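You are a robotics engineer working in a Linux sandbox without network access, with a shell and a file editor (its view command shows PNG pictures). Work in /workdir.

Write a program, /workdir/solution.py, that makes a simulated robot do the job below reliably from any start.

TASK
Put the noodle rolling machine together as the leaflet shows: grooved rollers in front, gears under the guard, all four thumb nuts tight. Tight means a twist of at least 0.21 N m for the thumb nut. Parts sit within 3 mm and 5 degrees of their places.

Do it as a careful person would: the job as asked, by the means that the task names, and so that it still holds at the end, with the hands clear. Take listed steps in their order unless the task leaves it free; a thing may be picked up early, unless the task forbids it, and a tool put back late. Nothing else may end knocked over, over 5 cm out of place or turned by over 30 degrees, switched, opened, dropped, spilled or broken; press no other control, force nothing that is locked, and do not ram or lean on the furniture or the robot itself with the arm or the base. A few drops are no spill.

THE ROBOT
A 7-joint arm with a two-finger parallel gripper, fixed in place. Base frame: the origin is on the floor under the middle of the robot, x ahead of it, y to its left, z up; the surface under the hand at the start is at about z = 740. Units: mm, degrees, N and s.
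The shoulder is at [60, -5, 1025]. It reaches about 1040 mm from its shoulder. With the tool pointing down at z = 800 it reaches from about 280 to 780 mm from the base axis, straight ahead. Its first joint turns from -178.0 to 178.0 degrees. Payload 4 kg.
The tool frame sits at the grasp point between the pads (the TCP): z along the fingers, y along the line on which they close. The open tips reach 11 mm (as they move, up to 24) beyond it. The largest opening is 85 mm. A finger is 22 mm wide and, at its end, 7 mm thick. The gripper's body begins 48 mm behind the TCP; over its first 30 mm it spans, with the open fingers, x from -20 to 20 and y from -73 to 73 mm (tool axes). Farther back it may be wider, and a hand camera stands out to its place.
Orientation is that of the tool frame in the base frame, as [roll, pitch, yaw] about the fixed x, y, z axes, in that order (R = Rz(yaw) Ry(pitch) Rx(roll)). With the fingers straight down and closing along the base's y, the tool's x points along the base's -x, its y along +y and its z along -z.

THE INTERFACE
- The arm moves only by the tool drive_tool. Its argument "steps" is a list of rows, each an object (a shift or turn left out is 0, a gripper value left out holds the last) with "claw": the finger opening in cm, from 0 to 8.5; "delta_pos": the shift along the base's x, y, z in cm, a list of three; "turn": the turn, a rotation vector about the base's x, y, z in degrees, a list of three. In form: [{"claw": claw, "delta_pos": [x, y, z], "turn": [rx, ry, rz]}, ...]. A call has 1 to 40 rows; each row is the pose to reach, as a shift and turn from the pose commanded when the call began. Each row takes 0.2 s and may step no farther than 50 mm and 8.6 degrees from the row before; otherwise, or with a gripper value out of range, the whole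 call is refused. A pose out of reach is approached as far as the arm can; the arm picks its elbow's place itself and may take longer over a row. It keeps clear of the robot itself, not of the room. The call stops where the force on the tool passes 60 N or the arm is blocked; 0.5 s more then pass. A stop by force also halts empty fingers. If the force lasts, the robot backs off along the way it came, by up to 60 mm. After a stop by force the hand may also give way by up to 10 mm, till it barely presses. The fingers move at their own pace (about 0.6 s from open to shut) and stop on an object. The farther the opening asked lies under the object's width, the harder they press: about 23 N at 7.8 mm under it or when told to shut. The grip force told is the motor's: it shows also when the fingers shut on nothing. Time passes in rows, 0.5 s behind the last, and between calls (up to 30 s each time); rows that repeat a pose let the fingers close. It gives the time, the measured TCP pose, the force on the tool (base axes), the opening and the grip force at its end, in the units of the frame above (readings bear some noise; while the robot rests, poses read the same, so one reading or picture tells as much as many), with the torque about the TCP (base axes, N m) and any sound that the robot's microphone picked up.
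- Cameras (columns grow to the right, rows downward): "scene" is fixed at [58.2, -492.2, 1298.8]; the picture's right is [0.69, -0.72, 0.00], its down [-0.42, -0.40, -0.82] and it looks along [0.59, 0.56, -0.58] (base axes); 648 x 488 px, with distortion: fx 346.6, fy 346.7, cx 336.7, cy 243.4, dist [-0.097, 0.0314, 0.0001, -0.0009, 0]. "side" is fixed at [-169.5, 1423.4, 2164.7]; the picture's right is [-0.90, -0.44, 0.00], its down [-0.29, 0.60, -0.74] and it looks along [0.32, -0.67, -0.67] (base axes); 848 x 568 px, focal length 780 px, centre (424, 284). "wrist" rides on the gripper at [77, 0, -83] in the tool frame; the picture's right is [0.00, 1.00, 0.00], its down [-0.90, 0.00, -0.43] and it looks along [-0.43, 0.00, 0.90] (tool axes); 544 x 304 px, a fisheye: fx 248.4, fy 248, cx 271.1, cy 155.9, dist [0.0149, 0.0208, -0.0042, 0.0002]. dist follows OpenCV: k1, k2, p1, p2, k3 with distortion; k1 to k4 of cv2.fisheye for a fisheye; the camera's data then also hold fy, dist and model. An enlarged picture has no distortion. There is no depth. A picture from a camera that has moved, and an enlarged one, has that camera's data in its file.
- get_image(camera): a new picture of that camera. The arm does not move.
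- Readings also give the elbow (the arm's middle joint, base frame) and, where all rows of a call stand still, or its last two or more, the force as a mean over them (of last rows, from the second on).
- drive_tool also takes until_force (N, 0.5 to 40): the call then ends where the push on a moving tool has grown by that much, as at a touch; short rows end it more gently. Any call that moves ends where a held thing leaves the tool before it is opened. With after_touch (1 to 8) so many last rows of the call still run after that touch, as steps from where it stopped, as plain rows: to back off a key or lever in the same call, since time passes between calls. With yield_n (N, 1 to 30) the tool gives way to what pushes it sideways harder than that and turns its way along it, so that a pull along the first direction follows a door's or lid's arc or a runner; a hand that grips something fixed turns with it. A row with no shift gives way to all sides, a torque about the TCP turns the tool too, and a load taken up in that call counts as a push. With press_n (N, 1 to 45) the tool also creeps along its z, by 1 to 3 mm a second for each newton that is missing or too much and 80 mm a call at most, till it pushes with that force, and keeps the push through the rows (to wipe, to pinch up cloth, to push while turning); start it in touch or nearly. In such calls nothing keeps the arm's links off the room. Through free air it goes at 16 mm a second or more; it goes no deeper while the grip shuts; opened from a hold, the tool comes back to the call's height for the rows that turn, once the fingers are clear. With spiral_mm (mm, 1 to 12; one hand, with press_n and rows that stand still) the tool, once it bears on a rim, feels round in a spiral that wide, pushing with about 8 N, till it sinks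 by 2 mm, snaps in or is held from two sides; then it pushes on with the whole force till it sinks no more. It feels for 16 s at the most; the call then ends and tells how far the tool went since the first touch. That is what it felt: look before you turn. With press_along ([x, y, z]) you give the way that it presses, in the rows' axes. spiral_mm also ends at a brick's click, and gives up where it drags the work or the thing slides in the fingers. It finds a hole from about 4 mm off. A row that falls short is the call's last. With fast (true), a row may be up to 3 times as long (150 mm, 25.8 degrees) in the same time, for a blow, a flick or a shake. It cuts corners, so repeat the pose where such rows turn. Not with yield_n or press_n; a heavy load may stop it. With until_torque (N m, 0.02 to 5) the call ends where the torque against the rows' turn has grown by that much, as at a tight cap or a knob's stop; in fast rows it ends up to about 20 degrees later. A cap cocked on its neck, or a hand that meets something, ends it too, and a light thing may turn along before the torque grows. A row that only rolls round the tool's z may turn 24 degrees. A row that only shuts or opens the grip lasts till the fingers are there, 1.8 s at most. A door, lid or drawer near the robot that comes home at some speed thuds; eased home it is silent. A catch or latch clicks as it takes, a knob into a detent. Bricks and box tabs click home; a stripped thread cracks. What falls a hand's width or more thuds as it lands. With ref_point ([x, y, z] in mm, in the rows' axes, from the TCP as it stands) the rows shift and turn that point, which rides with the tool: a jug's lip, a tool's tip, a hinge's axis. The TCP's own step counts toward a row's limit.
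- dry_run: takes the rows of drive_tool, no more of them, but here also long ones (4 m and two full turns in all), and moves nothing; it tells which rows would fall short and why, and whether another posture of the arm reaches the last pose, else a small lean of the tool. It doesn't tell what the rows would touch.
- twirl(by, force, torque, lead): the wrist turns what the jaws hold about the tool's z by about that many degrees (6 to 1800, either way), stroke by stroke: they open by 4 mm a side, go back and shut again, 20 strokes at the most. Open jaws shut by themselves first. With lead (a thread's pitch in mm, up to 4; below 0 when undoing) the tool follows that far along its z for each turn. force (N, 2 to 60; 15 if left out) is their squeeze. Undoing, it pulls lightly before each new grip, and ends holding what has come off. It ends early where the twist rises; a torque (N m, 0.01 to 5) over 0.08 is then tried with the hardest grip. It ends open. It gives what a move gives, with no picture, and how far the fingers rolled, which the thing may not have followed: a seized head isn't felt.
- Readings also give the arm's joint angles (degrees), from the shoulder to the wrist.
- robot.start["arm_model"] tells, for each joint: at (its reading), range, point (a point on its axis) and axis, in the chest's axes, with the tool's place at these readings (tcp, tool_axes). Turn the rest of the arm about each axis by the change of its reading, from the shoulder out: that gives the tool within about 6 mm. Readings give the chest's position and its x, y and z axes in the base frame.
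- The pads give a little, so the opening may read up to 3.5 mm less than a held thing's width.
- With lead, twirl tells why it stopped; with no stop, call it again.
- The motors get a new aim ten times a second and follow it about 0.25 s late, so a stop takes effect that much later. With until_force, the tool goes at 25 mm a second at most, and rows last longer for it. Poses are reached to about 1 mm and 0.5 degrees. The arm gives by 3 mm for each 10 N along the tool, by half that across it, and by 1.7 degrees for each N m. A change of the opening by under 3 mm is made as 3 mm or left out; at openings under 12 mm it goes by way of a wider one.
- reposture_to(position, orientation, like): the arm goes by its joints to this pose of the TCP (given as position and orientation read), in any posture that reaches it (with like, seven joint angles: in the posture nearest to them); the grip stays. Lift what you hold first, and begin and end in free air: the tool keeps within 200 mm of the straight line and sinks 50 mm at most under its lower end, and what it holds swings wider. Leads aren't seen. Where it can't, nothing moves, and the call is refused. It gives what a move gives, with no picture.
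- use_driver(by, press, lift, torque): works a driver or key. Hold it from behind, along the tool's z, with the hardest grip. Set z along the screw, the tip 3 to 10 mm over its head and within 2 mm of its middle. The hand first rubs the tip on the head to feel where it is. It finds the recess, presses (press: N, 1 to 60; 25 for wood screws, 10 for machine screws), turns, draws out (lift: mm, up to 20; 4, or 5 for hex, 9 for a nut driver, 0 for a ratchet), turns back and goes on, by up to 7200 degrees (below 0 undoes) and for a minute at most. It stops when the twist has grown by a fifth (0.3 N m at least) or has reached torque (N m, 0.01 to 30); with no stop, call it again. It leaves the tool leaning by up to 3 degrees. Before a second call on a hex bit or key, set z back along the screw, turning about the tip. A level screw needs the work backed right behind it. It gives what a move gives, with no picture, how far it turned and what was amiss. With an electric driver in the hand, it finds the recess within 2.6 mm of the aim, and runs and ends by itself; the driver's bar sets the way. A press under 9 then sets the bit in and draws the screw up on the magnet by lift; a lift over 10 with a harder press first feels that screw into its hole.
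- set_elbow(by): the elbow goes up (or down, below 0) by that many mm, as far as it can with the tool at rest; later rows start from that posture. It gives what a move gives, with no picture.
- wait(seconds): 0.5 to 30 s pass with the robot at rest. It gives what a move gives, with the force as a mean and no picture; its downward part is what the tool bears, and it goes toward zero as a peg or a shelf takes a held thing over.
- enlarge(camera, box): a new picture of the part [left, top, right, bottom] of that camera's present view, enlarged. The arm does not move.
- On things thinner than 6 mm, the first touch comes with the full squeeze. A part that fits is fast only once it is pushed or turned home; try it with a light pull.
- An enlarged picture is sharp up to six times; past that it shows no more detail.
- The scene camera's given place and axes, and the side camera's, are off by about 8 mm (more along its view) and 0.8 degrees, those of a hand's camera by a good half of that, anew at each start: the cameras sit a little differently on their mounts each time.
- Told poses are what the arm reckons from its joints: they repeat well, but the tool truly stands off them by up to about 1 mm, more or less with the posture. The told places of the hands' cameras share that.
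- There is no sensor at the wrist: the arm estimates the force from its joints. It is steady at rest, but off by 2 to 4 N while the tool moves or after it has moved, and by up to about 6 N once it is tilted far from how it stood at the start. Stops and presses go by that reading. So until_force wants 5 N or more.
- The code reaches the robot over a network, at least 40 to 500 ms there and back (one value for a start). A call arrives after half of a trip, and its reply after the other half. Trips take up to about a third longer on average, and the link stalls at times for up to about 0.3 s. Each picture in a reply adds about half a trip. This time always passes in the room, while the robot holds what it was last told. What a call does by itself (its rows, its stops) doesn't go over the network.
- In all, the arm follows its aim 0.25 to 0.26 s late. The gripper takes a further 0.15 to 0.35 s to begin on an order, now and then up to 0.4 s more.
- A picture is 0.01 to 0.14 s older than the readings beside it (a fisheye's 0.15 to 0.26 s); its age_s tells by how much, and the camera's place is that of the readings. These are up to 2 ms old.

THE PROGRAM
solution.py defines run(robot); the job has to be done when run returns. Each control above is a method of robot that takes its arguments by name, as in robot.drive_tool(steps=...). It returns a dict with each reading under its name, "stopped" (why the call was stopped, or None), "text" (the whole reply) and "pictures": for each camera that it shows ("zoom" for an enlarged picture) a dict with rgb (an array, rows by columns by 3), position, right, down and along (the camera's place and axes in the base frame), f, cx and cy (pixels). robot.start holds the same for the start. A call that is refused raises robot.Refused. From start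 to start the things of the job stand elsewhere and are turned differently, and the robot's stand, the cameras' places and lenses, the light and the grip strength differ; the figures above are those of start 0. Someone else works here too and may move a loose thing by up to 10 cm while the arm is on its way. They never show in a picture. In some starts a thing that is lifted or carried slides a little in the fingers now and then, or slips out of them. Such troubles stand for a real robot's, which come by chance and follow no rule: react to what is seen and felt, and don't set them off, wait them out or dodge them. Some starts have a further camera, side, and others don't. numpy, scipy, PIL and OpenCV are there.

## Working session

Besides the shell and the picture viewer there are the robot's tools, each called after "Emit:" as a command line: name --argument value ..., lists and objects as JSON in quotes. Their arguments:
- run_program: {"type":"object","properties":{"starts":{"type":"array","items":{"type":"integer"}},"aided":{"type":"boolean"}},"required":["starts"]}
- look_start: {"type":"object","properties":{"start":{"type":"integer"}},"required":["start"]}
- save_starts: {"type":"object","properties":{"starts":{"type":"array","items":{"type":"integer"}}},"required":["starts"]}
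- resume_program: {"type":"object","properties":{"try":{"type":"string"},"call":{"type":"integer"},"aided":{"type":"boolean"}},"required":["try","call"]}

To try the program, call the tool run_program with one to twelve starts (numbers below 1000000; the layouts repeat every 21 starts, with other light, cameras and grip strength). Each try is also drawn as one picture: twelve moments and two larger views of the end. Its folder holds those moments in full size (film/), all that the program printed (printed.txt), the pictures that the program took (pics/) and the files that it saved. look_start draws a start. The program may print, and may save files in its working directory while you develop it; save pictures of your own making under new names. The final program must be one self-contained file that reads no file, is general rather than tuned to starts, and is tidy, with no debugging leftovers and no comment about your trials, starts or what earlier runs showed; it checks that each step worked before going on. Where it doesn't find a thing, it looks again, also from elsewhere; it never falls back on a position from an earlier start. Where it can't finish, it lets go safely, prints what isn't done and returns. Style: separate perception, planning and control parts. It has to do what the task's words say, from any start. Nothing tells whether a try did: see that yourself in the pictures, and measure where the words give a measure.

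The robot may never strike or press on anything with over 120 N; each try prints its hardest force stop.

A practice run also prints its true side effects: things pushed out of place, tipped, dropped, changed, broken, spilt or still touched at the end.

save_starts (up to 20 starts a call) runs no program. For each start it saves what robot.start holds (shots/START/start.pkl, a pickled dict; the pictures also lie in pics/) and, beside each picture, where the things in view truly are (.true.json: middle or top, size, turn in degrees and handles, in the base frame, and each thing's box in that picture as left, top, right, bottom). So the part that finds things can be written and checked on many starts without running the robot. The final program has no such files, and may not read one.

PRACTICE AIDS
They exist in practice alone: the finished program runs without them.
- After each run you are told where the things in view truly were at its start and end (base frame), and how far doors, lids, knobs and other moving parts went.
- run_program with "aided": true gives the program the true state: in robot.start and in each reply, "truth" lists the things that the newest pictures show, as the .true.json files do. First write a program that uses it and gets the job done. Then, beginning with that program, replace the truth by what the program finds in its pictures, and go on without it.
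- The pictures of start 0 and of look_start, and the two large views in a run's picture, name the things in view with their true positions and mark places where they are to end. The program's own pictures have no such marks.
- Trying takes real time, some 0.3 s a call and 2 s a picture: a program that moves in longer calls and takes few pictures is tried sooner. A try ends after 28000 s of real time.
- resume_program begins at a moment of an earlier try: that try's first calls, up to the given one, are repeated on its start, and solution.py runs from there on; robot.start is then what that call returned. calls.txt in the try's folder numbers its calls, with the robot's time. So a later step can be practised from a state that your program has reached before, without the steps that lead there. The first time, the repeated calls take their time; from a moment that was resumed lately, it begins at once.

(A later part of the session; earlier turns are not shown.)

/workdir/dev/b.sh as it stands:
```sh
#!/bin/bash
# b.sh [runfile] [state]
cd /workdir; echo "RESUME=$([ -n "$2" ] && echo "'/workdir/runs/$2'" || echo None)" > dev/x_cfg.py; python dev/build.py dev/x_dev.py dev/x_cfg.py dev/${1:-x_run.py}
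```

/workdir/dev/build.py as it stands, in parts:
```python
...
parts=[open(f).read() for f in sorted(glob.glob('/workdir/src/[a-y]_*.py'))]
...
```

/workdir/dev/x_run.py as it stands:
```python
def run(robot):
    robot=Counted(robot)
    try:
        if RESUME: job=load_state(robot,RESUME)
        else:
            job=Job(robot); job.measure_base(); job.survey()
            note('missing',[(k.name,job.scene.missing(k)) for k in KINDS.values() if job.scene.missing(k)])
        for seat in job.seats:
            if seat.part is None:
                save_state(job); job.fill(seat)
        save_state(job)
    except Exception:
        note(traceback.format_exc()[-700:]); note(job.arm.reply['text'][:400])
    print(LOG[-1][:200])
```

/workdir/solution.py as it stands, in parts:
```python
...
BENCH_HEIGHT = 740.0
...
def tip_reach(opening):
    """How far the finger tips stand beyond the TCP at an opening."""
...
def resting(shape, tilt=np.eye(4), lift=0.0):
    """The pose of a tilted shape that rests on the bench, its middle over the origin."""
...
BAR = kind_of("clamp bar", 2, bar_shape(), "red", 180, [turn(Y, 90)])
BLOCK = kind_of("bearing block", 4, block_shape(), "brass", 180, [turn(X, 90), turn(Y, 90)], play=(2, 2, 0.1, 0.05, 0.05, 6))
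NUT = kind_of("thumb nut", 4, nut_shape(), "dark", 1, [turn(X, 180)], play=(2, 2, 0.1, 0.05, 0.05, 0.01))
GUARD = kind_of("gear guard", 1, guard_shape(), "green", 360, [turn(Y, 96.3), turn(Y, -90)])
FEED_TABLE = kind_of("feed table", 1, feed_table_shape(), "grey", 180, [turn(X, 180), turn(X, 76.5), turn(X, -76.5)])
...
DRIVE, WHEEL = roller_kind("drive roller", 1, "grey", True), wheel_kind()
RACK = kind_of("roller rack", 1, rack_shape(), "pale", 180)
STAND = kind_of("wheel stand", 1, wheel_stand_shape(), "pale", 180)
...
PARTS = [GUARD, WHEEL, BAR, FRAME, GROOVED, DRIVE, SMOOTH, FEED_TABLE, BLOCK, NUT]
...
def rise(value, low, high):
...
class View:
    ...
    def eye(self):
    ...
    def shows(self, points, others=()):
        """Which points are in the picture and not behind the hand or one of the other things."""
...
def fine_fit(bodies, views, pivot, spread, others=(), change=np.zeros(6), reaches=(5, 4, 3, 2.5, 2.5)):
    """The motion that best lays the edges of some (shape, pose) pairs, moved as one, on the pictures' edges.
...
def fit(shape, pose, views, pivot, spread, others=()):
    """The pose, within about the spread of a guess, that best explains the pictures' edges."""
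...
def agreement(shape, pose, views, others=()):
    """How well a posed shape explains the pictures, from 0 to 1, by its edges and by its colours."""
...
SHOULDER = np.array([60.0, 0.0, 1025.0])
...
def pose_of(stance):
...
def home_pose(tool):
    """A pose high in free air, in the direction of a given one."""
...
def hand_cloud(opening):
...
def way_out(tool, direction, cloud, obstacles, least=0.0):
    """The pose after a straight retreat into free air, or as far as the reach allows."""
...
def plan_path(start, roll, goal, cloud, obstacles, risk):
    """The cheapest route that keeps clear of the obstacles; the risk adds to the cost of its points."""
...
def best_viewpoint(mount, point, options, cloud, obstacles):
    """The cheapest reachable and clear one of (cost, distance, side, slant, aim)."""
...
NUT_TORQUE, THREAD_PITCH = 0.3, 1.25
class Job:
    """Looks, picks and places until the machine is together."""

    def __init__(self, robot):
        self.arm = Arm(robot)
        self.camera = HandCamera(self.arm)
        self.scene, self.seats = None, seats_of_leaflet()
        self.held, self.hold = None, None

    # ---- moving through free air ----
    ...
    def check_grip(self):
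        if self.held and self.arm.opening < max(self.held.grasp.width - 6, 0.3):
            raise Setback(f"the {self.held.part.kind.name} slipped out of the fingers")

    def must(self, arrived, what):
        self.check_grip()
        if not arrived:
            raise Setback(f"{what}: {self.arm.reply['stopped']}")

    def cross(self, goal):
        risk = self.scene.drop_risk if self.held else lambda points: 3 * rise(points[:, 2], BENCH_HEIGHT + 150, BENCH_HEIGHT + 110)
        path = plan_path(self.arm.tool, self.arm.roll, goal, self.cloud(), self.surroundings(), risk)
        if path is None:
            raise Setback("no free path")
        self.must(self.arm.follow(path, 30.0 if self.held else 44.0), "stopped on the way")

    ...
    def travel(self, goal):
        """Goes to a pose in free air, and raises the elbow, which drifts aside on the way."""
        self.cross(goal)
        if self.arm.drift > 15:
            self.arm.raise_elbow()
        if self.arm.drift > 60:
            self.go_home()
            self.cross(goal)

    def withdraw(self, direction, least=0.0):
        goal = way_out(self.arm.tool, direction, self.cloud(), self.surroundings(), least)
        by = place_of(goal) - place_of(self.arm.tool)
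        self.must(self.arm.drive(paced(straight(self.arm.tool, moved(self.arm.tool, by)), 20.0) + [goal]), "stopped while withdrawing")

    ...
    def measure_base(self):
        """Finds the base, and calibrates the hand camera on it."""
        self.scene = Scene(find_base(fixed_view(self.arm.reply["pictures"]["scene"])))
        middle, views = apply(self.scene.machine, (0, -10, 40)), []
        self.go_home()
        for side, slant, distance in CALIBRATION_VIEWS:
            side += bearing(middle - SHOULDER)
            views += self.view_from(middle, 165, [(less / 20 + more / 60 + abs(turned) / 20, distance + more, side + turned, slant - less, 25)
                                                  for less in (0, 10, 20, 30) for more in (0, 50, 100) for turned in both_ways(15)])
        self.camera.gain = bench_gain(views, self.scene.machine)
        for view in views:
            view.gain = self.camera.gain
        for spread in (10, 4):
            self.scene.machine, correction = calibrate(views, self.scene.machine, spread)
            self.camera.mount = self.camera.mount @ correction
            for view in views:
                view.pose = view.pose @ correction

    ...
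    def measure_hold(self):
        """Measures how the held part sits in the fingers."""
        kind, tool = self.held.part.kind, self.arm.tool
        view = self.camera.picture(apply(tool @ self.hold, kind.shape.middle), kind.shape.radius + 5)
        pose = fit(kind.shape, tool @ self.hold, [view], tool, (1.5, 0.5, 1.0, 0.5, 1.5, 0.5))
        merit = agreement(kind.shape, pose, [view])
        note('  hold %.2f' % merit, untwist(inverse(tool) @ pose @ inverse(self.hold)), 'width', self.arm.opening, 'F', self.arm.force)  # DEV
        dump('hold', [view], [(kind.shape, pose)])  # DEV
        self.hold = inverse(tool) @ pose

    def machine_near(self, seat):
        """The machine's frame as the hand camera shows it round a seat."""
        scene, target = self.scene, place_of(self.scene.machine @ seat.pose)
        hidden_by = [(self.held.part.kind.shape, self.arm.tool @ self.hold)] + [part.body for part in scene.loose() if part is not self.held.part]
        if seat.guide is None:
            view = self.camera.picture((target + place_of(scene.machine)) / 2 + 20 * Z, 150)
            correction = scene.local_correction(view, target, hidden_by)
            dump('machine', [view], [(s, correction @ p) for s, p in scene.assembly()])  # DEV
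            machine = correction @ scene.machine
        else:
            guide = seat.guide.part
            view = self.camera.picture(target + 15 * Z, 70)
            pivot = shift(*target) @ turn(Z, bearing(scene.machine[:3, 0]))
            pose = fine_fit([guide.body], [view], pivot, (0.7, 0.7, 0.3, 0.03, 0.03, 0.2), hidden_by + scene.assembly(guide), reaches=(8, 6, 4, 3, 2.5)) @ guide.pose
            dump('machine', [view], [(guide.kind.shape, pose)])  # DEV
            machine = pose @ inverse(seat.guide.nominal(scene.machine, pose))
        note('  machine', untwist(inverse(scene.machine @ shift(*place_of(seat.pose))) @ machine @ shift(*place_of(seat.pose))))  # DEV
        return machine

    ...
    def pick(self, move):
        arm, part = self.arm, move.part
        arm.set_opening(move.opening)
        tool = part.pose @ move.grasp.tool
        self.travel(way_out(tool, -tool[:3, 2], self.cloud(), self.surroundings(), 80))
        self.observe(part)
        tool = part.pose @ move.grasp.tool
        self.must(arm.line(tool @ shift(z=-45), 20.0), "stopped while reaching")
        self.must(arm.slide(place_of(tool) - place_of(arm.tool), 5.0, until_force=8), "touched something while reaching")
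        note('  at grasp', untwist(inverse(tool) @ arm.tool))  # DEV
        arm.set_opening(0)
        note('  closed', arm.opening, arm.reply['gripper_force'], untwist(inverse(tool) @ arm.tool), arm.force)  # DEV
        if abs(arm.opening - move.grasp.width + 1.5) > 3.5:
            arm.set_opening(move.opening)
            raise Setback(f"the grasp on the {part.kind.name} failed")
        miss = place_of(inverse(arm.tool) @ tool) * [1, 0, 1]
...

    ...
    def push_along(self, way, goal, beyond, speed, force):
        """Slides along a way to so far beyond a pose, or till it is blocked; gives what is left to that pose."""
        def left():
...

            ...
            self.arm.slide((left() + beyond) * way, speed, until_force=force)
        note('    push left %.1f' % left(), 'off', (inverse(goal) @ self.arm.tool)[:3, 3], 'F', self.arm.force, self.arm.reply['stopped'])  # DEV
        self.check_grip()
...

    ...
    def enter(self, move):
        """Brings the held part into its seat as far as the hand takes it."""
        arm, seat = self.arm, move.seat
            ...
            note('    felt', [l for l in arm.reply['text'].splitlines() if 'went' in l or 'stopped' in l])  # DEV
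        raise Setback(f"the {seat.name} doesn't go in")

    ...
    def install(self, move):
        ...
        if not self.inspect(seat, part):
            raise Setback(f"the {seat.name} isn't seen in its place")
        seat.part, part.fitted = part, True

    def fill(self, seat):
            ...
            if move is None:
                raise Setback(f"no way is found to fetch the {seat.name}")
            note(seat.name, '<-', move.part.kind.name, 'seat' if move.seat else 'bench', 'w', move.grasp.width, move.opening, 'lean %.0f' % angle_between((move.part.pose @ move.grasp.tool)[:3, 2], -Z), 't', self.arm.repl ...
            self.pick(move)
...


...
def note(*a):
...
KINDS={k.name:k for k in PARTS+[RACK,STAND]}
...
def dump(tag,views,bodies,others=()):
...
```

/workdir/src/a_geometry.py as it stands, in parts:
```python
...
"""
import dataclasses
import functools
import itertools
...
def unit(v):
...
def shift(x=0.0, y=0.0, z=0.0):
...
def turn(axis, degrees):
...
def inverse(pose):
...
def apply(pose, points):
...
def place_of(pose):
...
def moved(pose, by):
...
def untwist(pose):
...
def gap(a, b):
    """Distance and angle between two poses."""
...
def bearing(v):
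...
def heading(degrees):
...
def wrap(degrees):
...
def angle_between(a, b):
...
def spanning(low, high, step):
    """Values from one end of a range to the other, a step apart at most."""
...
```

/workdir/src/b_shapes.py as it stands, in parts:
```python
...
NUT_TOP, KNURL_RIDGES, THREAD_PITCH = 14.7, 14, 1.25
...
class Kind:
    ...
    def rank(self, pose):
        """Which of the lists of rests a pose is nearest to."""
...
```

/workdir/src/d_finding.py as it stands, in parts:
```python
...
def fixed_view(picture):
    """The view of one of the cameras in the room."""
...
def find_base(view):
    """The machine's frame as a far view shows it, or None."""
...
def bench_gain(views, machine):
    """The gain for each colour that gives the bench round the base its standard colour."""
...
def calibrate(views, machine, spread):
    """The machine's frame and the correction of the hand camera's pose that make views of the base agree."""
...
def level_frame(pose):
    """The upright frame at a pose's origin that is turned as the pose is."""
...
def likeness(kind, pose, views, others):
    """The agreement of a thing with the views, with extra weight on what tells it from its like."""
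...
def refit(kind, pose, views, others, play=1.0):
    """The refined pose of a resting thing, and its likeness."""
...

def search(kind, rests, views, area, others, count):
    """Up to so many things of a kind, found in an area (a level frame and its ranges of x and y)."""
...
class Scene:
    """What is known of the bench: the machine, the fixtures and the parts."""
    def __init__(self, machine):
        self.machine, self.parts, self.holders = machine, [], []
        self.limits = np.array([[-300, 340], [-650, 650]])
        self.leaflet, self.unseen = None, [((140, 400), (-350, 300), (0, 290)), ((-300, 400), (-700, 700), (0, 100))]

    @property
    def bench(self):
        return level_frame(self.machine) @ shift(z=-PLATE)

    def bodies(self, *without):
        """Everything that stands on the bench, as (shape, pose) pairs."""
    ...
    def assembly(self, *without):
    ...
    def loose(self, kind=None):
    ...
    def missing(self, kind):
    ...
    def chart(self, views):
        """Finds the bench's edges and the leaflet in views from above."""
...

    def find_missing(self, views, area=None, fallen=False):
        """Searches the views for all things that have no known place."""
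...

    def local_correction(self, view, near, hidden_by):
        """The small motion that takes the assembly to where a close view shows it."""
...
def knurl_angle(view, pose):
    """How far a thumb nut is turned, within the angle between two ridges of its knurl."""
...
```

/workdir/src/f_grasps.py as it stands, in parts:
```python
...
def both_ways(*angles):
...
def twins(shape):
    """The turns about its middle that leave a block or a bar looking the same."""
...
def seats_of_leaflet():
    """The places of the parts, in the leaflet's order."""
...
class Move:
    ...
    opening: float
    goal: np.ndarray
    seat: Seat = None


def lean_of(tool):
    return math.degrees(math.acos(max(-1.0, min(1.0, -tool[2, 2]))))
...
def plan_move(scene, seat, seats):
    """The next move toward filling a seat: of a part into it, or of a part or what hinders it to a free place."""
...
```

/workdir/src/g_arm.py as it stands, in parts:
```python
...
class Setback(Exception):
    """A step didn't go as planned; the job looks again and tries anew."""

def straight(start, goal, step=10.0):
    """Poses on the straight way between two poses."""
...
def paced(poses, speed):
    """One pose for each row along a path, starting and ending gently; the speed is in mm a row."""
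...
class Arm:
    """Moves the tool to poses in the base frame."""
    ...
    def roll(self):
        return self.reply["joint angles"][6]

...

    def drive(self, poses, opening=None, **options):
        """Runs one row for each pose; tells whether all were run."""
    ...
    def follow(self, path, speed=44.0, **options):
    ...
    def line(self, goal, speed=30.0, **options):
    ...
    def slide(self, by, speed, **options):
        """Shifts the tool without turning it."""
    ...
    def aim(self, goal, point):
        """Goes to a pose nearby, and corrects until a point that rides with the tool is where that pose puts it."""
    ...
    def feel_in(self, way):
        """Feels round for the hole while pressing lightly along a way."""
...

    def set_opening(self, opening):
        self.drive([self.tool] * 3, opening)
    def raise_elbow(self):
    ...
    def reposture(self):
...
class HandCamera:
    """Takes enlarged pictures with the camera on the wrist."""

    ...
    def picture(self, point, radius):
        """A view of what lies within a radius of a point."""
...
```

```bash
cd /workdir; cp src/h_job.py /tmp/h_job_old.py; cat > src/h_job.py <<'EOF'


# ======================================================================================
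# Control: the job
# ======================================================================================

CALIBRATION_VIEWS = [(135, 45, 330), (100, 10, 260), (60, 45, 380), (20, 20, 300), (-20, 0, 380), (-60, 40, 280),
                     (-100, 15, 400), (-135, 45, 320)]
SURVEY_POINTS = [(-110, -450), (230, -450), (230, -150), (-110, -150), (-110, 150), (230, 150), (230, 450), (-110, 450)]
STROKE = 11.5 * 360 / KNURL_RIDGES  # ends between two ridges, so a nut that turned along looks different
SETBACKS_PER_SEAT = 10


class Job:
    """Looks, picks and places until the machine is together."""

    def __init__(self, robot):
        self.arm = Arm(robot)
        self.camera = HandCamera(self.arm)
        self.scene, self.seats = None, seats_of_leaflet()
        self.held, self.hold = None, None

    # ---- moving through free air ----

    def cloud(self):
        points = hand_cloud(self.arm.opening)
        return np.vstack([points, apply(self.hold, self.held.part.kind.shape.sketch)]) if self.held else points

    def surroundings(self):
        return self.scene.surroundings(*([self.held.part] if self.held else []))

    def check_grip(self):
        if self.held and (self.arm.opening < max(self.held.grasp.width - 6, 0.3) or self.arm.lost_hold):
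            self.lose_part("slipped out of the fingers")

    def lose_part(self, how):
        part, self.held = self.held.part, None
        self.scene.forget(part, apply(self.arm.tool @ self.hold, part.kind.shape.middle))
        raise Setback(f"the {part.kind.name} {how}")

    def must(self, arrived, what):
        self.check_grip()
        if not arrived:
            raise Setback(f"{what}: {self.arm.reply['stopped']}")

    def cross(self, goal):
        risk = self.scene.drop_risk if self.held else lambda points: 3 * rise(points[:, 2], BENCH_HEIGHT + 150, BENCH_HEIGHT + 110)
        path = plan_path(self.arm.tool, self.arm.roll, goal, self.cloud(), self.surroundings(), risk)
        if path is None:
            raise Setback("no free path")
        self.must(self.arm.follow(path, 30.0 if self.held else 44.0), "stopped on the way")

    def go_home(self):
        self.cross(home_pose(self.arm.tool))
        if self.arm.drift > 15:
            self.arm.reposture()

    def travel(self, goal):
        """Goes to a pose in free air, and raises the elbow, which drifts aside on the way."""
        try:
            self.cross(goal)
        except Setback:
            if self.arm.reply["stopped"] or self.arm.lost_hold:
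                raise
            self.go_home()
            self.cross(goal)
        if self.arm.drift > 15:
            self.arm.raise_elbow()
        if self.arm.drift > 60:
            self.go_home()
            self.cross(goal)

    def withdraw(self, direction, least=0.0):
        goal = way_out(self.arm.tool, direction, self.cloud(), self.surroundings(), least)
        self.must(self.arm.drive(paced(straight(self.arm.tool, goal), 20.0) + [goal]), "stopped while withdrawing")

    # ---- looking ----

    def view_from(self, point, radius, options):
        tool = best_viewpoint(self.camera.mount, point, options, self.cloud(), self.surroundings())
        if tool is None:
            return []
        self.travel(tool)
        return [self.camera.picture(point, radius)]

    def view_from_above(self, point, radius, distance, side=0, slant=0):
        side += bearing(point - SHOULDER)
        return self.view_from(point, radius, [
            (abs(tilted - slant) / 10 + abs(turned) / 40 + more / 50, distance + more, side + turned, tilted, 18)
            for tilted in range(-45, 41, 5) for turned in both_ways(30, 60) for more in (0, 100)])

    def measure_base(self):
        """Finds the base, and calibrates the hand camera on it."""
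        self.scene = Scene(find_base(fixed_view(self.arm.reply["pictures"]["scene"])))
        middle, views = apply(self.scene.machine, (0, -10, 40)), []
        self.go_home()
        for side, slant, distance in CALIBRATION_VIEWS:
            side += bearing(middle - SHOULDER)
            views += self.view_from(middle, 165, [
                (less / 20 + more / 60 + abs(turned) / 20, distance + more, side + turned, slant - less, 25)
                for less in (0, 10, 20, 30) for more in (0, 50, 100) for turned in both_ways(15)])
        self.camera.gain = bench_gain(views, self.scene.machine)
        for view in views:
            view.gain = self.camera.gain
        for spread in (10, 4):
            self.scene.machine, correction = calibrate(views, self.scene.machine, spread)
            self.camera.mount = self.camera.mount @ correction
            for view in views:
                view.pose = view.pose @ correction

    def survey(self, side=0, fallen=False):
        """Looks over the whole bench."""
        views = []
        for x, y in SURVEY_POINTS:
            views += self.view_from_above(apply(self.scene.bench, (x, y, 0)), 275, 540, side)
        if self.scene.leaflet is None:
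            self.scene.chart(views)
        self.scene.update(views, (self.scene.bench, *self.scene.limits), fallen)
        dump('survey', views, self.scene.bodies())  # DEV
        note('survey: missing', [(k.name, self.scene.missing(k)) for k in PARTS if self.scene.missing(k)])  # DEV

    def review(self, point):
        """Looks round a point of the bench from two sides."""
        area = self.scene.area_round(point, 170)
        views = [view for side in (-60, 60) for view in self.view_from_above(place_of(area[0]), 200, 380, side, 15)]
        self.scene.update(views, area, fallen=True)
        dump('review', views, self.scene.bodies())  # DEV
        note('  review', point, 'missing', [(k.name, self.scene.missing(k)) for k in PARTS if self.scene.missing(k)])  # DEV

    def look_for(self, kind):
        """Searches for a part: round the place where it was lost, and then everywhere."""
        if kind in self.scene.last_seen:
            point = self.scene.last_seen.pop(kind)
            for step in [0 * X] + [200 * heading(side) for side in range(0, 360, 90)]:
                if not self.scene.loose(kind):
                    self.review(point + step)
        for side, fallen in ((0, False), (60, True)):
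            if not self.scene.loose(kind):
                self.survey(side, fallen)
        if not self.scene.loose(kind):
            raise Impasse(f"a {kind.name} is nowhere to be seen")

    def observe(self, part):
        """Measures a loose part anew from where the hand is."""
        kind, others = part.kind, self.scene.bodies(part)
        view = self.camera.picture(part.middle, kind.shape.radius + 12)
        guesses = [part.pose] + [part.pose @ twins(kind.shape)[1]] * (kind is GUARD)
        pose, merit = max((refit(kind, guess, [view], others) for guess in guesses), key=lambda item: item[1])
        note('  see', part.kind.name, '%.2f' % merit, untwist(inverse(part.pose) @ pose))  # DEV
        dump('see', [view], [(part.kind.shape, pose)], others)  # DEV
        if merit < 0.5:
            self.scene.forget(part, part.middle)
            raise Setback(f"the {kind.name} isn't where it was")
        turned, part.pose = gap(part.pose, pose)[1], pose
        if turned > 45:
            raise Setback(f"the {kind.name} faces the other way")

    def measure_hold(self):
        """Measures how the held part sits in the fingers, where it may have slid."""
        shape, tool = self.held.part.kind.shape, self.arm.tool
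        view = self.camera.picture(apply(tool @ self.hold, shape.middle), shape.radius + 10)
        pose, merit = fit_in_hand(self.held.part.kind, tool @ self.hold, view, tool)
        note('  hold %.2f' % merit, untwist(inverse(tool) @ pose @ inverse(self.hold)), 'width', self.arm.opening, 'F', self.arm.force)  # DEV
        dump('hold', [view], [(shape, pose)])  # DEV
        self.check_grip()
        self.hold = inverse(tool) @ pose

    def machine_near(self, seat):
        """The machine's frame as the hand camera shows it round a seat."""
        scene, target = self.scene, place_of(self.scene.machine @ seat.pose)
        hidden_by = [(self.held.part.kind.shape, self.arm.tool @ self.hold)]
        hidden_by += [part.body for part in scene.loose() if part is not self.held.part]
        if seat.guide is None:
            view = self.camera.picture((target + place_of(scene.machine)) / 2 + 20 * Z, 150)
            machine = scene.local_correction(view, target, hidden_by) @ scene.machine
            dump('machine', [view], [(s, machine @ inverse(scene.machine) @ p) for s, p in scene.assembly()])  # DEV
        else:
            guide = seat.guide.part
            view = self.camera.picture(target + 15 * Z, 70)
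            pivot = shift(*target) @ turn(Z, bearing(scene.machine[:3, 0]))
            spread = (0.7, 2.0 if guide.kind is DRIVE else 0.7, 0.3, 0.03, 0.03, 0.2)
            pose = fine_fit([guide.body], [view], pivot, spread, hidden_by + scene.assembly(guide),
                            reaches=(8, 6, 4, 3, 2.5)) @ guide.pose
            dump('machine', [view], [(guide.kind.shape, pose)])  # DEV
            machine = pose @ inverse(seat.guide.nominal(scene.machine, pose))
        note('  machine', untwist(inverse(scene.machine @ shift(*place_of(seat.pose))) @ machine @ shift(*place_of(seat.pose))))  # DEV
        return machine

    def seen_seated(self, seat, without=None):
        """The pose of the part that sits in a seat, as seen from here or else from two more sides; None if none does."""
        shape, others = seat.kind.shape, self.scene.bodies(without)
        middle = apply(self.scene.machine @ seat.pose, shape.middle)
        for side in (None, -60, 60):
            views = ([self.camera.picture(middle, shape.radius + 25)] if side is None else
                     self.view_from_above(middle, shape.radius + 25, 150 + 1.5 * shape.radius, side, 25))
            pose = fit_in_seat(seat, self.scene.machine, views, others) if views else None
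            if pose is not None:
                return pose
        return None

    # ---- handling ----

    def pick(self, move):
        arm, part = self.arm, move.part
        arm.set_opening(move.opening)
        tool = part.pose @ move.grasp.tool
        self.travel(way_out(tool, -tool[:3, 2], self.cloud(), self.surroundings(), 80))
        self.observe(part)
        tool = part.pose @ move.grasp.tool
        reached = (arm.line(tool @ shift(z=-45), 20.0, **({}))
                   and arm.slide(place_of(tool) - place_of(arm.tool), 5.0, until_force=8))
        note('  at grasp', untwist(inverse(tool) @ arm.tool), arm.reply['stopped'])  # DEV
        if reached:
            arm.set_opening(0)
            note('  closed', arm.opening, arm.reply['gripper_force'], untwist(inverse(tool) @ arm.tool), arm.force)  # DEV
        if not reached or abs(arm.opening - move.grasp.width + 1.5) > 3.5:
            arm.set_opening(move.opening)
            self.withdraw(-tool[:3, 2], 80)
            self.scene.forget(part, part.middle)
            raise Setback(f"the grasp on the {part.kind.name} failed")
        miss = place_of(inverse(arm.tool) @ tool) * [1, 0, 1]
        self.held, self.hold = move, shift(*miss) @ inverse(move.grasp.tool)
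        self.withdraw(Z, 20)

    def release(self, opening):
        self.held.part.pose, self.held = self.arm.tool @ self.hold, None
        self.arm.set_opening(opening)

    def push_along(self, way, goal, beyond, speed, force):
        """Slides along a way to so far beyond a pose, or till it is blocked; gives what is left to that pose."""
        def left():
            return (place_of(goal) - place_of(self.arm.tool)) @ way

        if left() + beyond > 0.3:
            self.arm.slide((left() + beyond) * way, speed, until_force=force)
        note('    push left %.1f' % left(), 'off', (inverse(goal) @ self.arm.tool)[:3, 3], 'F', self.arm.force, self.arm.reply['stopped'])  # DEV
        self.check_grip()
        return left()

    def set_down(self, goal):
        arm, width = self.arm, self.held.grasp.width
        self.travel(way_out(goal @ inverse(self.hold), Z, self.cloud(), self.surroundings(), 30))
        self.measure_hold()
        tool = goal @ inverse(self.hold)
        self.must(arm.line(moved(tool, 10 * Z), 15.0), "stopped while setting down")
        self.push_along(-Z, tool, 1.5, 1.5, 6)
        part = self.held.part
        self.release(width + 14)
        part.pose = settled(part.kind, part.pose, self.scene.bench)
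        self.withdraw(-arm.tool[:3, 2], 40)

    def enter(self, move):
        """Brings the held part into its seat as far as the hand takes it."""
        arm, seat = self.arm, move.seat
        way = self.scene.machine[:3, :3] @ seat.way
        before = moved(move.goal @ inverse(self.hold), -(seat.travel + 10) * way)
        self.travel(way_out(before, Z, self.cloud(), self.surroundings()))
        self.measure_hold()
        goal = self.machine_near(seat) @ inverse(self.scene.machine) @ move.goal
        tool = goal @ inverse(self.hold)
        if abs(way[2]) < 0.5:
            self.must(arm.line(moved(tool, -(seat.travel + 10) * way), 15.0), "stopped before the seat")
        arm.aim(moved(tool, -(seat.travel + 3) * way), place_of(self.hold))
        note('  aimed', untwist(inverse(moved(goal, -(seat.travel + 3) * way)) @ arm.tool @ self.hold))  # DEV
        for _ in range(3):
            if self.push_along(way, tool, 0.0 if seat.kind is WHEEL else 2.5, 1.5, 7) < 2.5:
                return
            arm.feel_in(way)
            note('    felt', [l for l in arm.reply['text'].splitlines() if 'went' in l or 'stopped' in l])  # DEV
        arm.slide((place_of(tool) - place_of(arm.tool)) @ way * way - (seat.travel + 10) * way, 6.0)
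        self.must(False, f"the {seat.name} doesn't go in")

    def tighten(self, seat, axis):
        """Screws a thumb nut down, stroke by stroke, until the hardest grip slips on it twice without turning it."""
        arm, nut = self.arm, self.scene.machine @ seat.pose
        place = np.r_[axis[:2], nut[2, 3] + 4.5 + tip_reach(29)]
        start = pose_of(np.r_[place - SHOULDER, 0, 0, STROKE / 2])
        if lean_of(arm.tool) > 3:
            self.withdraw(-arm.tool[:3, 2], 40)
            self.travel(moved(start, 40 * Z))
        else:
            arm.roll_by(arm.roll - STROKE / 2, 40)
        arm.aim(start, np.zeros(3))
        angles = []
        for stroke in range(16):
            arm.roll_by(STROKE, 0, STROKE / 360 * THREAD_PITCH * (len(angles) < 3))
            note('    stroke', stroke, apply(inverse(self.scene.machine), place_of(arm.tool)), 'w', arm.opening, 'F', arm.force, arm.reply['torque'], arm.reply['stopped'], arm.reply['joint angles'])  # DEV
            gripped = abs(arm.opening - 28.5) < 3
            arm.roll_by(-STROKE, 40)
            if not gripped:
                break
            arm.line(start)
            if stroke >= 5:
                angles.append(knurl_angle(self.camera.picture(apply(nut, NUT.shape.middle), 22), moved(nut, np.r_[axis[:2] - nut[:2, 3], 0])))
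                note('    knurl', angles[-1])  # DEV
            if len(angles) >= 3 and np.abs(wrap(np.diff(angles[-3:]) * KNURL_RIDGES)).max() < 3 * KNURL_RIDGES:
                return True
        return False

    def install(self, move):
        arm, seat, part = self.arm, move.seat, move.part
        self.enter(move)
        self.release(move.grasp.width + (4 if seat.kind in (FEED_TABLE, WHEEL) else 8))
        axis, part.pose = place_of(part.pose), self.scene.machine @ seat.nominal(self.scene.machine, part.pose)
        tight = seat.kind is not NUT or self.tighten(seat, axis)
        self.withdraw(-arm.tool[:3, 2], 60)
        pose = self.seen_seated(seat, part)
        if pose is None or not tight:
            self.scene.forget(part, part.middle)
            raise Setback(f"the {seat.name} isn't seen in its place")
        seat.part, part.pose, part.fitted = part, pose, True

    # ---- the job as a whole ----

    def advance(self, seat):
        """Carries out one move toward filling a seat."""
        if self.held is None:
            if not self.scene.loose(seat.kind) or seat.kind in self.scene.last_seen:
                self.look_for(seat.kind)
            move = plan_move(self.scene, seat, self.seats)
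            if move is None:
                raise Impasse(f"no way is found to fetch the {seat.name}")
            note(seat.name, '<-', move.part.kind.name, move.part.middle, 'seat' if move.seat else 'bench', 'w', move.grasp.width, move.opening, 'lean %.0f' % lean_of(move.part.pose @ move.grasp.tool), 't', self.arm.reply['time_s'])  # DEV
            self.pick(move)
        move = self.held
        move.attempts += 1
        if move.attempts > 2:
            self.set_down(move.part.pose)
        elif move.seat:
            self.install(move)
        else:
            self.set_down(move.goal)

    def fill(self, seat):
        for _ in range(SETBACKS_PER_SEAT):
            try:
                self.advance(seat)
            except Setback as setback:
                print(f"Trying again: {setback}.")
                note('SETBACK', setback)  # DEV
                self.get_clear()
            if seat.part is not None:
                return
        raise Impasse(f"the {seat.name} couldn't be fitted")

    def get_clear(self):
        """Takes the hand out of a tight place."""
        with contextlib.suppress(Setback):
            self.withdraw(Z if self.held else -self.arm.tool[:3, 2], 20)
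EOF
python - <<'EOF'
import re
def sub(f,a,b,n=1):
    s=open(f).read(); assert a in s,(f,a); open(f,'w').write(s.replace(a,b,n))
sub('src/a_geometry.py','import dataclasses\n','import contextlib\nimport dataclasses\n')
sub('src/g_arm.py','''def straight(''','''class Impasse(Exception):
    """The job can't go on."""


def straight(''')
sub('src/g_arm.py','''    def drive(self''','''    @property
    def lost_hold(self):
        return "left the tool" in (self.reply["stopped"] or "")

    def drive(self''')
sub('src/g_arm.py','''    def set_opening(self''','''    def roll_by(self, angle, opening, advance=0.0):
        """Sets the fingers, and then rolls the tool about its own axis as it advances along it."""
        tool = self.tool
        shares = np.r_[0, 0, spanning(0, 1, 23.5 / max(abs(angle), 1)), 1]
        return self.drive([tool @ shift(z=share * advance) @ turn(Z, share * angle) for share in shares], opening)

    def set_opening(self''')
sub('src/f_grasps.py','''    goal: np.ndarray
    seat: Seat = None
''','''    goal: np.ndarray
    seat: Seat = None
    attempts: int = 0
''')
sub('src/f_grasps.py','''def lean_of(tool):''','''def fit_in_seat(seat, machine, views, others):
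    """The pose of the part that the views show in a seat; None unless it is there and within its tolerance."""
    shape = seat.kind.shape
    places = [machine @ seat.pose @ spin for spin in (seat.turns if seat.kind is WHEEL else seat.turns[:1])]
    nominal = max(places, key=lambda place: agreement(shape, place, views, others))
    spread = np.array(seat.kind.play) * [0.4, 0.4, 0, 0, 0, 0.3] + [0, 0, 0.1, 0.03, 0.03, 0]
    pose = fit(shape, nominal, views, level_frame(nominal), spread, others)
    merit, (distance, angle) = agreement(shape, pose, views, others), gap(nominal, pose)
    note('  inspect %.2f' % merit, untwist(inverse(nominal) @ pose))  # DEV
    dump('inspect', views, [(shape, pose)], others)  # DEV
    return pose if merit > 0.45 and distance < 3 and angle < 5 else None


def settled(kind, pose, bench):
    """The pose in which a part comes to rest when it is let go just so; its given pose if that isn't on the bench."""
    if kind not in (BLOCK, BAR, NUT):
        return pose
    up = max(np.vstack([np.eye(3), -np.eye(3)]), key=lambda axis: axis @ pose[2, :3])
    if kind is NUT and not up[2]:
        up = unit(pose[2, :3] * [1, 1, 0])
    up = pose[:3, :3] @ up
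    tilt = turn(unit(np.cross(up, Z)), angle_between(up, Z)) @ moved(pose, -place_of(pose))
    return moved(resting(kind.shape, tilt), np.r_[apply(pose, kind.shape.middle)[:2], bench[2, 3]])


def lean_of(tool):''')
sub('src/d_finding.py','''        self.machine, self.parts, self.holders = machine, [], []
''','''        self.machine, self.parts, self.holders, self.last_seen = machine, [], [], {}
''')
s=open('src/d_finding.py').read()
a=s.index('    def find_missing('); b=s.index('    def local_correction')
s=s[:a]+'''    def area_round(self, point, reach):
        """The part of the bench round a point: a level frame and its ranges of x and y."""
        middle = np.clip(apply(inverse(self.bench), point)[:2], self.limits[:, 0] + 60, self.limits[:, 1] - 60)
        return self.bench @ shift(*middle), *np.clip(self.limits - middle[:, None], -reach, reach)

    def forget(self, part, last_seen):
        self.parts.remove(part)
        self.last_seen[part.kind] = last_seen

    def update(self, views, area, fallen):
        """Forgets the loose parts that the views don't show in their places, and searches an area for what is missing."""
        for part in self.loose():
            others, points = self.bodies(part), apply(part.pose, part.kind.shape.sketch)
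            seen_in = [view for view in views if view.shows(points, others).mean() > 0.7][:3]
            if seen_in and likeness(part.kind, part.pose, seen_in, others) < 0.4:
                part.pose, merit = refit(part.kind, part.pose, seen_in, others)
                if merit < 0.45:
                    note('  gone', part.kind.name, part.middle, merit)  # DEV
                    self.forget(part, part.middle)
        for kind in PARTS[:7] + [RACK, STAND] * (not self.parts) + PARTS[7:]:
            if self.missing(kind):
                rests = sum(kind.rests, []) if fallen or kind is WHEEL else kind.rests[0]
                found = search(kind, rests, views, area, self.bodies(), self.missing(kind))
                (self.parts if kind in PARTS else self.holders).extend(found)
                note('  found', [(t.kind.name, t.middle, kind.rank(t.pose)) for t in found]) if fallen else None  # DEV
            if not self.missing(kind):
                self.last_seen.pop(kind, None)

'''+s[b:]
s=s.replace('''def search(kind''','''def fit_in_hand(kind, pose, view, tool):
    """The refined pose of a held part, and its agreement; a part that has slid is searched for more widely."""
    narrow = fit(kind.shape, pose, [view], tool, (1.5, 0.5, 1.0, 0.5, 0.5 if kind is NUT else 1.5, 0.5))
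    fits = [(narrow, agreement(kind.shape, narrow, [view]) + 0.08)]
    if fits[0][1] < 0.85:
        for tilt in both_ways(10):
            wide = fit(kind.shape, tool @ turn(Y, tilt) @ inverse(tool) @ pose, [view], tool, (4, 0.5, 4, 1, 5, 1))
            fits.append((wide, agreement(kind.shape, wide, [view])))
    return max(fits, key=lambda item: item[1])


def search(kind''')
open('src/d_finding.py','w').write(s)
sub('src/h_job.py',"(arm.line(tool @ shift(z=-45), 20.0, **({}))\n                   and arm.slide(place_of(tool) - place_of(arm.tool), 5.0, until_force=8))","arm.line(tool @ shift(z=-45), 20.0) and arm.slide(place_of(tool) - place_of(arm.tool), 5.0, until_force=8)")
sub('dev/x_run.py',"""            note('missing',[(k.name,job.scene.missing(k)) for k in KINDS.values() if job.scene.missing(k)])
""","")
EOF
dev/b.sh x_run.py 015_start1/s/290.pkl; python -m pyflakes solution.py 2>/dev/null | head
```

```text
2058 lines
```

Emit:
resume_program --try "015_start1" --call 290 --aided true

```text
start 1: the program ran to its end; ended at 1533 s after 404 calls; force stops 0; side effects: none; picture: runs/022_start1/film.png
truly, at the start (base frame, mm): side frame middle [527.0, -191.0, 787.0], turned -97.0 degrees; clamp bar middle [355.0, -255.0, 746.0], turned 0.0 degrees; side frame middle [651.0, -256.0, 787.0], turned -94.0 degrees; clamp bar middle [397.0, -236.0, 746.0], turned -6.0 degrees; grooved roller middle [352.0, 271.0, 764.0], turned -70.0 degrees; grooved roller middle [410.0, 291.0, 764.0], turned -70.0 degrees; smooth roller middle [469.0, 312.0, 764.0], turned -70.0 degrees; drive roller middle [522.0, 348.0, 764.0], turned -70.0 degrees; bearing block middle [316.0, -276.0, 751.0], turned 175.0 degrees; bearing block middle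 [614.0, -426.0, 751.0], turned 16.0 degrees; bearing block middle [461.0, -443.0, 751.0], turned 168.0 degrees; bearing block middle [641.0, -75.0, 751.0], turned 147.0 degrees; gear guard middle [769.0, -354.0, 786.0], turned -67.0 degrees; feed table middle [630.0, 388.0, 771.0], turned -92.0 degrees; hand wheel middle [854.0, 369.0, 782.0], turned -72.0 degrees; thumb nut middle [473.0, -357.0, 747.0], turned -63.0 degrees
truly, at the end (base frame, mm): side frame middle [500.0, 79.0, 801.0], turned -90.0 degrees; clamp bar middle [499.0, -79.0, 854.0], turned 90.0 degrees; side frame middle [500.0, -79.0, 801.0], turned -90.0 degrees; clamp bar middle [500.0, 78.0, 854.0], turned -90.0 degrees; grooved roller middle [470.0, -4.0, 819.0], turned -90.0 degrees; grooved roller middle [470.0, -4.0, 788.0], turned -90.0 degrees; smooth roller middle [530.0, -4.0, 788.0], turned -90.0 degrees; drive roller middle [530.0, 11.0, 819.0], turned -90.0 degrees; bearing block middle [531.0, -79.0, 836.0], turned 91.0 degrees; bearing block middle [470.0, -79.0, 836.0], turned 90.0 degrees; bearing block middle [470.0, 79.0, 836.0], turned -90.0 degrees; bearing block middle [531.0, 79.0, 836.0], turned 90.0 degrees; gear guard middle [500.0, -109.0, 800.0], turned -90.0 degrees; feed table middle [577.0, 1.0, 785.0], turned 90.0 degrees; hand wheel middle [530.0, 129.0, 819.0], turned -90.0 degrees; thumb nut middle [566.0, 79.0, 868.0], turned 31.0 degrees
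Trying again: the hand wheel isn't seen in its place.
time_s: 1532.6
position: [407.3, 405.2, 1166.3]
orientation: [180.0, -18.2, 113.9]
force: [-0.3, -0.5, -1.1]
torque: [-0.01, 0.13, -0.16]
gripper_width: 19.7
gripper_force: 0.0
joint angles: [30.5, 28
```

```bash
cd /workdir; cut -c1-250 runs/022_start1/log.txt | grep -v stroke | head -120
```

```text
[290] front left nut <- thumb nut [ 363.37 -498.08  747.32] seat w 29 43 lean 0 t 517.9
[294]   see thumb nut 0.98 [-0.3  -0.23  0.04 -0.    0.    3.  ]
[296]   at grasp [ 0.21 -0.32  0.32  0.1  -0.2  -0.1 ] None
[297]   closed 28.8 26.6 [ 0.31 -0.31  0.12  0.1  -0.2  -0.1 ] [-1.9  0.8  1.1]
[301]   hold 0.99 [ 0.46 -0.03 -0.12 -0.13  0.12  0.  ] width 28.8 F [-0.4 -1.1 -1.1]
[302]   machine [-0.06  0.28  0.06  0.07 -0.03 -0.1 ]
[305]   aimed [ 0.2  -0.1   0.25 -0.26  0.02 -0.31]
[306]     push left 0.4 off [-0.46  0.36 -0.45] F [-0.8  0.3  0.2] stopped in row 11: the force on the tool changed by as much as was asked; the commanded pose now lies on the row's line, as far along as the tool got
[334]     knurl -4.466328205971707
[338]     knurl 9.909497629380194
[342]     knurl 5.25022739237457
[346]     knurl 3.6933450269795594
[350]     knurl -1.4706517867786748
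[354]     knurl -1.1362840953980957
[358]     knurl -2.510435804413963
[360]   inspect 0.86 [ 0.11 -0.27  0.05  0.    0.    0.93]
[360] rear left nut <- thumb nut [ 473.72 -356.74  747.41] seat w 29 43 lean 0 t 710.1
[364]   see thumb nut 0.98 [-0.31 -0.08 -0.03 -0.    0.   -0.9 ]
[366]   at grasp [-0.13 -0.18 -0.06 -0.2  -0.    0.2 ] None
[367]   closed 28.8 27.2 [-0.03 -0.28 -0.26 -0.2  -0.    0.2 ] [-0.8  0.2  0.1]
[371]   hold 1.03 [ 0.36  0.13 -0.2   0.37  0.3   0.  ] width 28.8 F [-0.2  0.4 -0.6]
[372]   machine [-0.31  0.47  0.16  0.02 -0.03 -0.02]
[375]   aimed [ 0.11  0.08 -0.11 -0.35  0.06  0.31]
[376]     push left 0.3 off [-0.1   0.42 -0.28] F [-0.1  0.6  3.4] None
[400]     knurl 5.398324498490423
[404]     knurl -7.059429359680886
[408]     knurl -12.727308688097041
[412]     knurl 8.355098605474087
[416]     knurl 7.14240482994149
[420]     knurl 5.639106687459834
[422]   inspect 0.85 [ 0.21 -0.43  0.08  0.   -0.   -2.59]
[422] front right nut <- thumb nut [ 520.55 -461.96  747.4 ] seat w 29 43 lean 0 t 899.8
[426]   see thumb nut 0.95 [-0.22 -0.1   0.05 -0.01  0.    0.05]
[428]   at grasp [ 0.34  0.33  0.32 -0.2   0.   -0.25] None
[429]   closed 28.8 26.7 [ 0.34  0.23  0.12 -0.2   0.1  -0.25] [0.4 0.  0.7]
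[433]   hold 1.03 [ 0.14 -0.06 -0.06 -0.13  0.28  0.  ] width 28.8 F [-0.3 -0.3 -1.3]
[434]   machine [-0.45  0.14 -0.23  0.04  0.01  0.  ]
[440]   aimed [ 0.26  0.56  0.07 -0.06 -0.2  -0.12]
[441]     push left 0.6 off [-0.04  0.28 -0.57] F [-0.3 -0.6 -0.4] stopped in row 10: the force on the tool changed by as much as was asked; the commanded pose now lies on the row's line, as far along as the tool got
[469]     knurl -0.49993816236824695
[473]     knurl -10.268788698561718
[477]     knurl 6.1345850433640905
[481]     knurl 4.939858011034666
[485]     knurl 2.412647585171342
[487]   inspect 0.83 [ 0.2  -0.25  0.07 -0.   -0.    0.65]
[487] rear right nut <- thumb nut [ 470.52 -252.11  747.35] seat w 29 43 lean 0 t 1074.5
[491]   see thumb nut 0.92 [-0.24 -0.26  0.02 -0.   -0.    3.05]
[493]   at grasp [ 0.45 -0.39 -0.46 -0.11  0.1   0.25] None
[494]   closed 28.3 26.9 [ 0.35 -0.4  -0.46 -0.11  0.1   0.25] [-0.6  2.2  0.3]
[498]   hold 1.00 [-0.16 -0.02 -0.35 -0.3   0.38  0.  ] width 28.1 F [-0.4  0.  -1.3]
[499]   machine [-0.43  0.35 -0.25 -0.01  0.01  0.07]
[500]   aimed [-0.12 -0.32  0.03 -0.09 -0.17  0.02]
[501]     push left 0.7 off [ 0.07  0.54 -0.74] F [-0.9  0.1  1. ] stopped in row 11: the force on the tool changed by as much as was asked; the commanded pose now lies on the row's line, as far along as the tool got
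[527]     knurl -10.011689312447945
[531]     knurl 2.1175748582326808
[535]     knurl -4.78265382315715
[539]     knurl -7.437101891134941
[543]     knurl -8.675015856864327
[545]   inspect 0.85 [ 0.4  -0.04  0.12  0.   -0.    0.77]
[545] feed table <- feed table [630.1  388.99 770.69] seat w 53 67 lean 0 t 1248.4
[549]   see feed table 0.59 [-0.42 -0.22 -0.2   0.   -0.01  0.  ]
[551]   at grasp [-0.22  0.21 -0.11 -0.   -0.13  0.24] None
[552]   closed 52.8 26.5 [ 0.29  0.49 -0.41 -0.   -0.13  0.24] [ 0.2  0.4 -0.3]
[556]   hold 0.97 [ 0.13  0.1   1.6   0.22  0.28 -0.07] width 52.8 F [-0.4  0.1 -3.1]
[557]   machine [-0.16 -0.    0.19 -0.03  0.    0.04]
[562]   aimed [ 0.65  0.26 -0.34 -0.06 -0.18 -0.08]
[563]     push left -2.8 off [ 0.16 -0.05  2.84] F [ 0.2  0.2 -1.7] None
[566]   inspect 0.59 [ 0.01 -1.67 -0.47  0.01 -0.03 -0.55]
[566] gear guard <- gear guard [ 769.25 -354.48  785.99] bench w 18.8 32.8 lean 35 t 1286.2
[569]   see gear guard 0.99 [-0.07  0.12 -0.15  0.03  0.05  0.16]
[571]   at grasp [-0.04 -0.72  0.02 -0.32  0.13 -0.01] None
[572]   closed 18.7 26.8 [-0.05 -0.99 -0.22 -0.22  0.03 -0.01] [ 0.1 -0.6 -0.3]
[575]   hold 1.03 [ 0.26 -0.07 -0.15 -0.13 -0.25  0.26] width 18.7 F [ 0.9 -0.5 -1.7]
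[577]     push left -0.2 off [ 0.66 -0.77 -0.16] F [ 0.8 -1.4  2.9] None
[579] gear guard <- gear guard [ 503.05 -283.57  785.75] seat w 18.8 32.8 lean 0 t 1312.2
[583]   see gear guard 0.99 [-0.51 -0.53  0.   -0.04  0.21 -0.19]
[585]   at grasp [ 0.18 -0.32  0.23  0.25 -0.01 -0.31] None
[586]   closed 18.7 27.0 [ 0.28 -0.32  0.03  0.25 -0.01 -0.31] [ 0.4  0.7 -0.5]
[589]   hold 1.03 [ 0.67 -0.28 -0.19 -0.53 -0.15  0.29] width 18.7 F [-0.4  0.4 -3.4]
[590]   machine [ 0.25  0.07  0.27 -0.05 -0.06  0.12]
[597]   aimed [ 0.77 -0.46  0.08  0.35 -0.11  0.33]
[599]     push left 0.0 off [ 0.08  0.92 -0.11] F [-0.2  0.9  3. ] None
[602]   inspect 0.99 [-1.75 -0.12 -0.01 -0.01 -0.03  0.28]
[602] hand wheel <- hand wheel [855.66 369.6  779.4 ] seat w 16 30 lean 33 t 1359.1
[605]   see hand wheel 0.79 [ 0.06 -1.21 -1.8   0.59 -0.18  0.5 ]
[607]   at grasp [-0.29 -0.32 -0.15  0.25  0.15 -0.15] None
[608]   closed 16.1 27.1 [-0.18 -0.32 -0.31  0.25  0.15 -0.15] [ 0.1 -2.3  1.2]
[611]   hold 0.82 [ 0.01 -0.57  0.37 -0.57 -0.47  0.88] width 16.1 F [-0.6  1.1 -3.9]
[612]   machine [-0.55 -0.33 -0.56 -0.4  -0.03 -0.05]
[619]   aimed [-0.05  0.13 -0.47  0.02 -0.03 -0.2 ]
[620]     push left 0.6 off [-0.17 -0.6  -0.04] F [-0.7  2.1 -2.8] None
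[623]   inspect 0.31 [ 0.71 -0.01 -0.02  0.   -0.23  0.12]
[625]   inspect 0.79 [-6.   -0.33 -0.19 -0.   -0.05  0.03]
[628]   inspect 0.43 [ 2.73 -0.07 -0.04  0.    0.09 -0.17]
[628] SETBACK the hand wheel isn't seen in its place
[634]   found []
[634]   review [530.37 122.16 819.01] missing [('hand wheel', 1)]
[639]   found []
[639]   review [730.37 122.16 819.01] missing [('hand wheel', 1)]
[644]   found []
[644]   review [530.37 322.16 819.01] missing [('hand wheel', 1)]
[649]   found []
[649]   review [330.37 122.16 819.01] missing [('hand wheel', 1)]
[654]   found []
[654]   review [530.37 -77.84 819.01] missing [('hand wheel', 1)]
[675] survey: missing [('hand wheel', 1)]
[694]   found []
[694] survey: missing [('hand wheel', 1)]
[694] Traceback (most recent call last):
  File "solution.py", line 2054, in run
    save_state(job); job.fill(seat)
                     ~~~~~~~~^^^^^^
  File "solution.py", line 1988, in fill
    self.advance(seat)
    ~~~~~~~~~~~~^^^^^^
  File "solution.py", line 1970, in advance
    self.look_for(seat.kind)
    ~~~~~~~~~~~~~^^^^^^^^^^^
  File "solution.py", line 1793, in look_for
    raise Impasse(f"a {kind.name} is nowhere to be seen")
```

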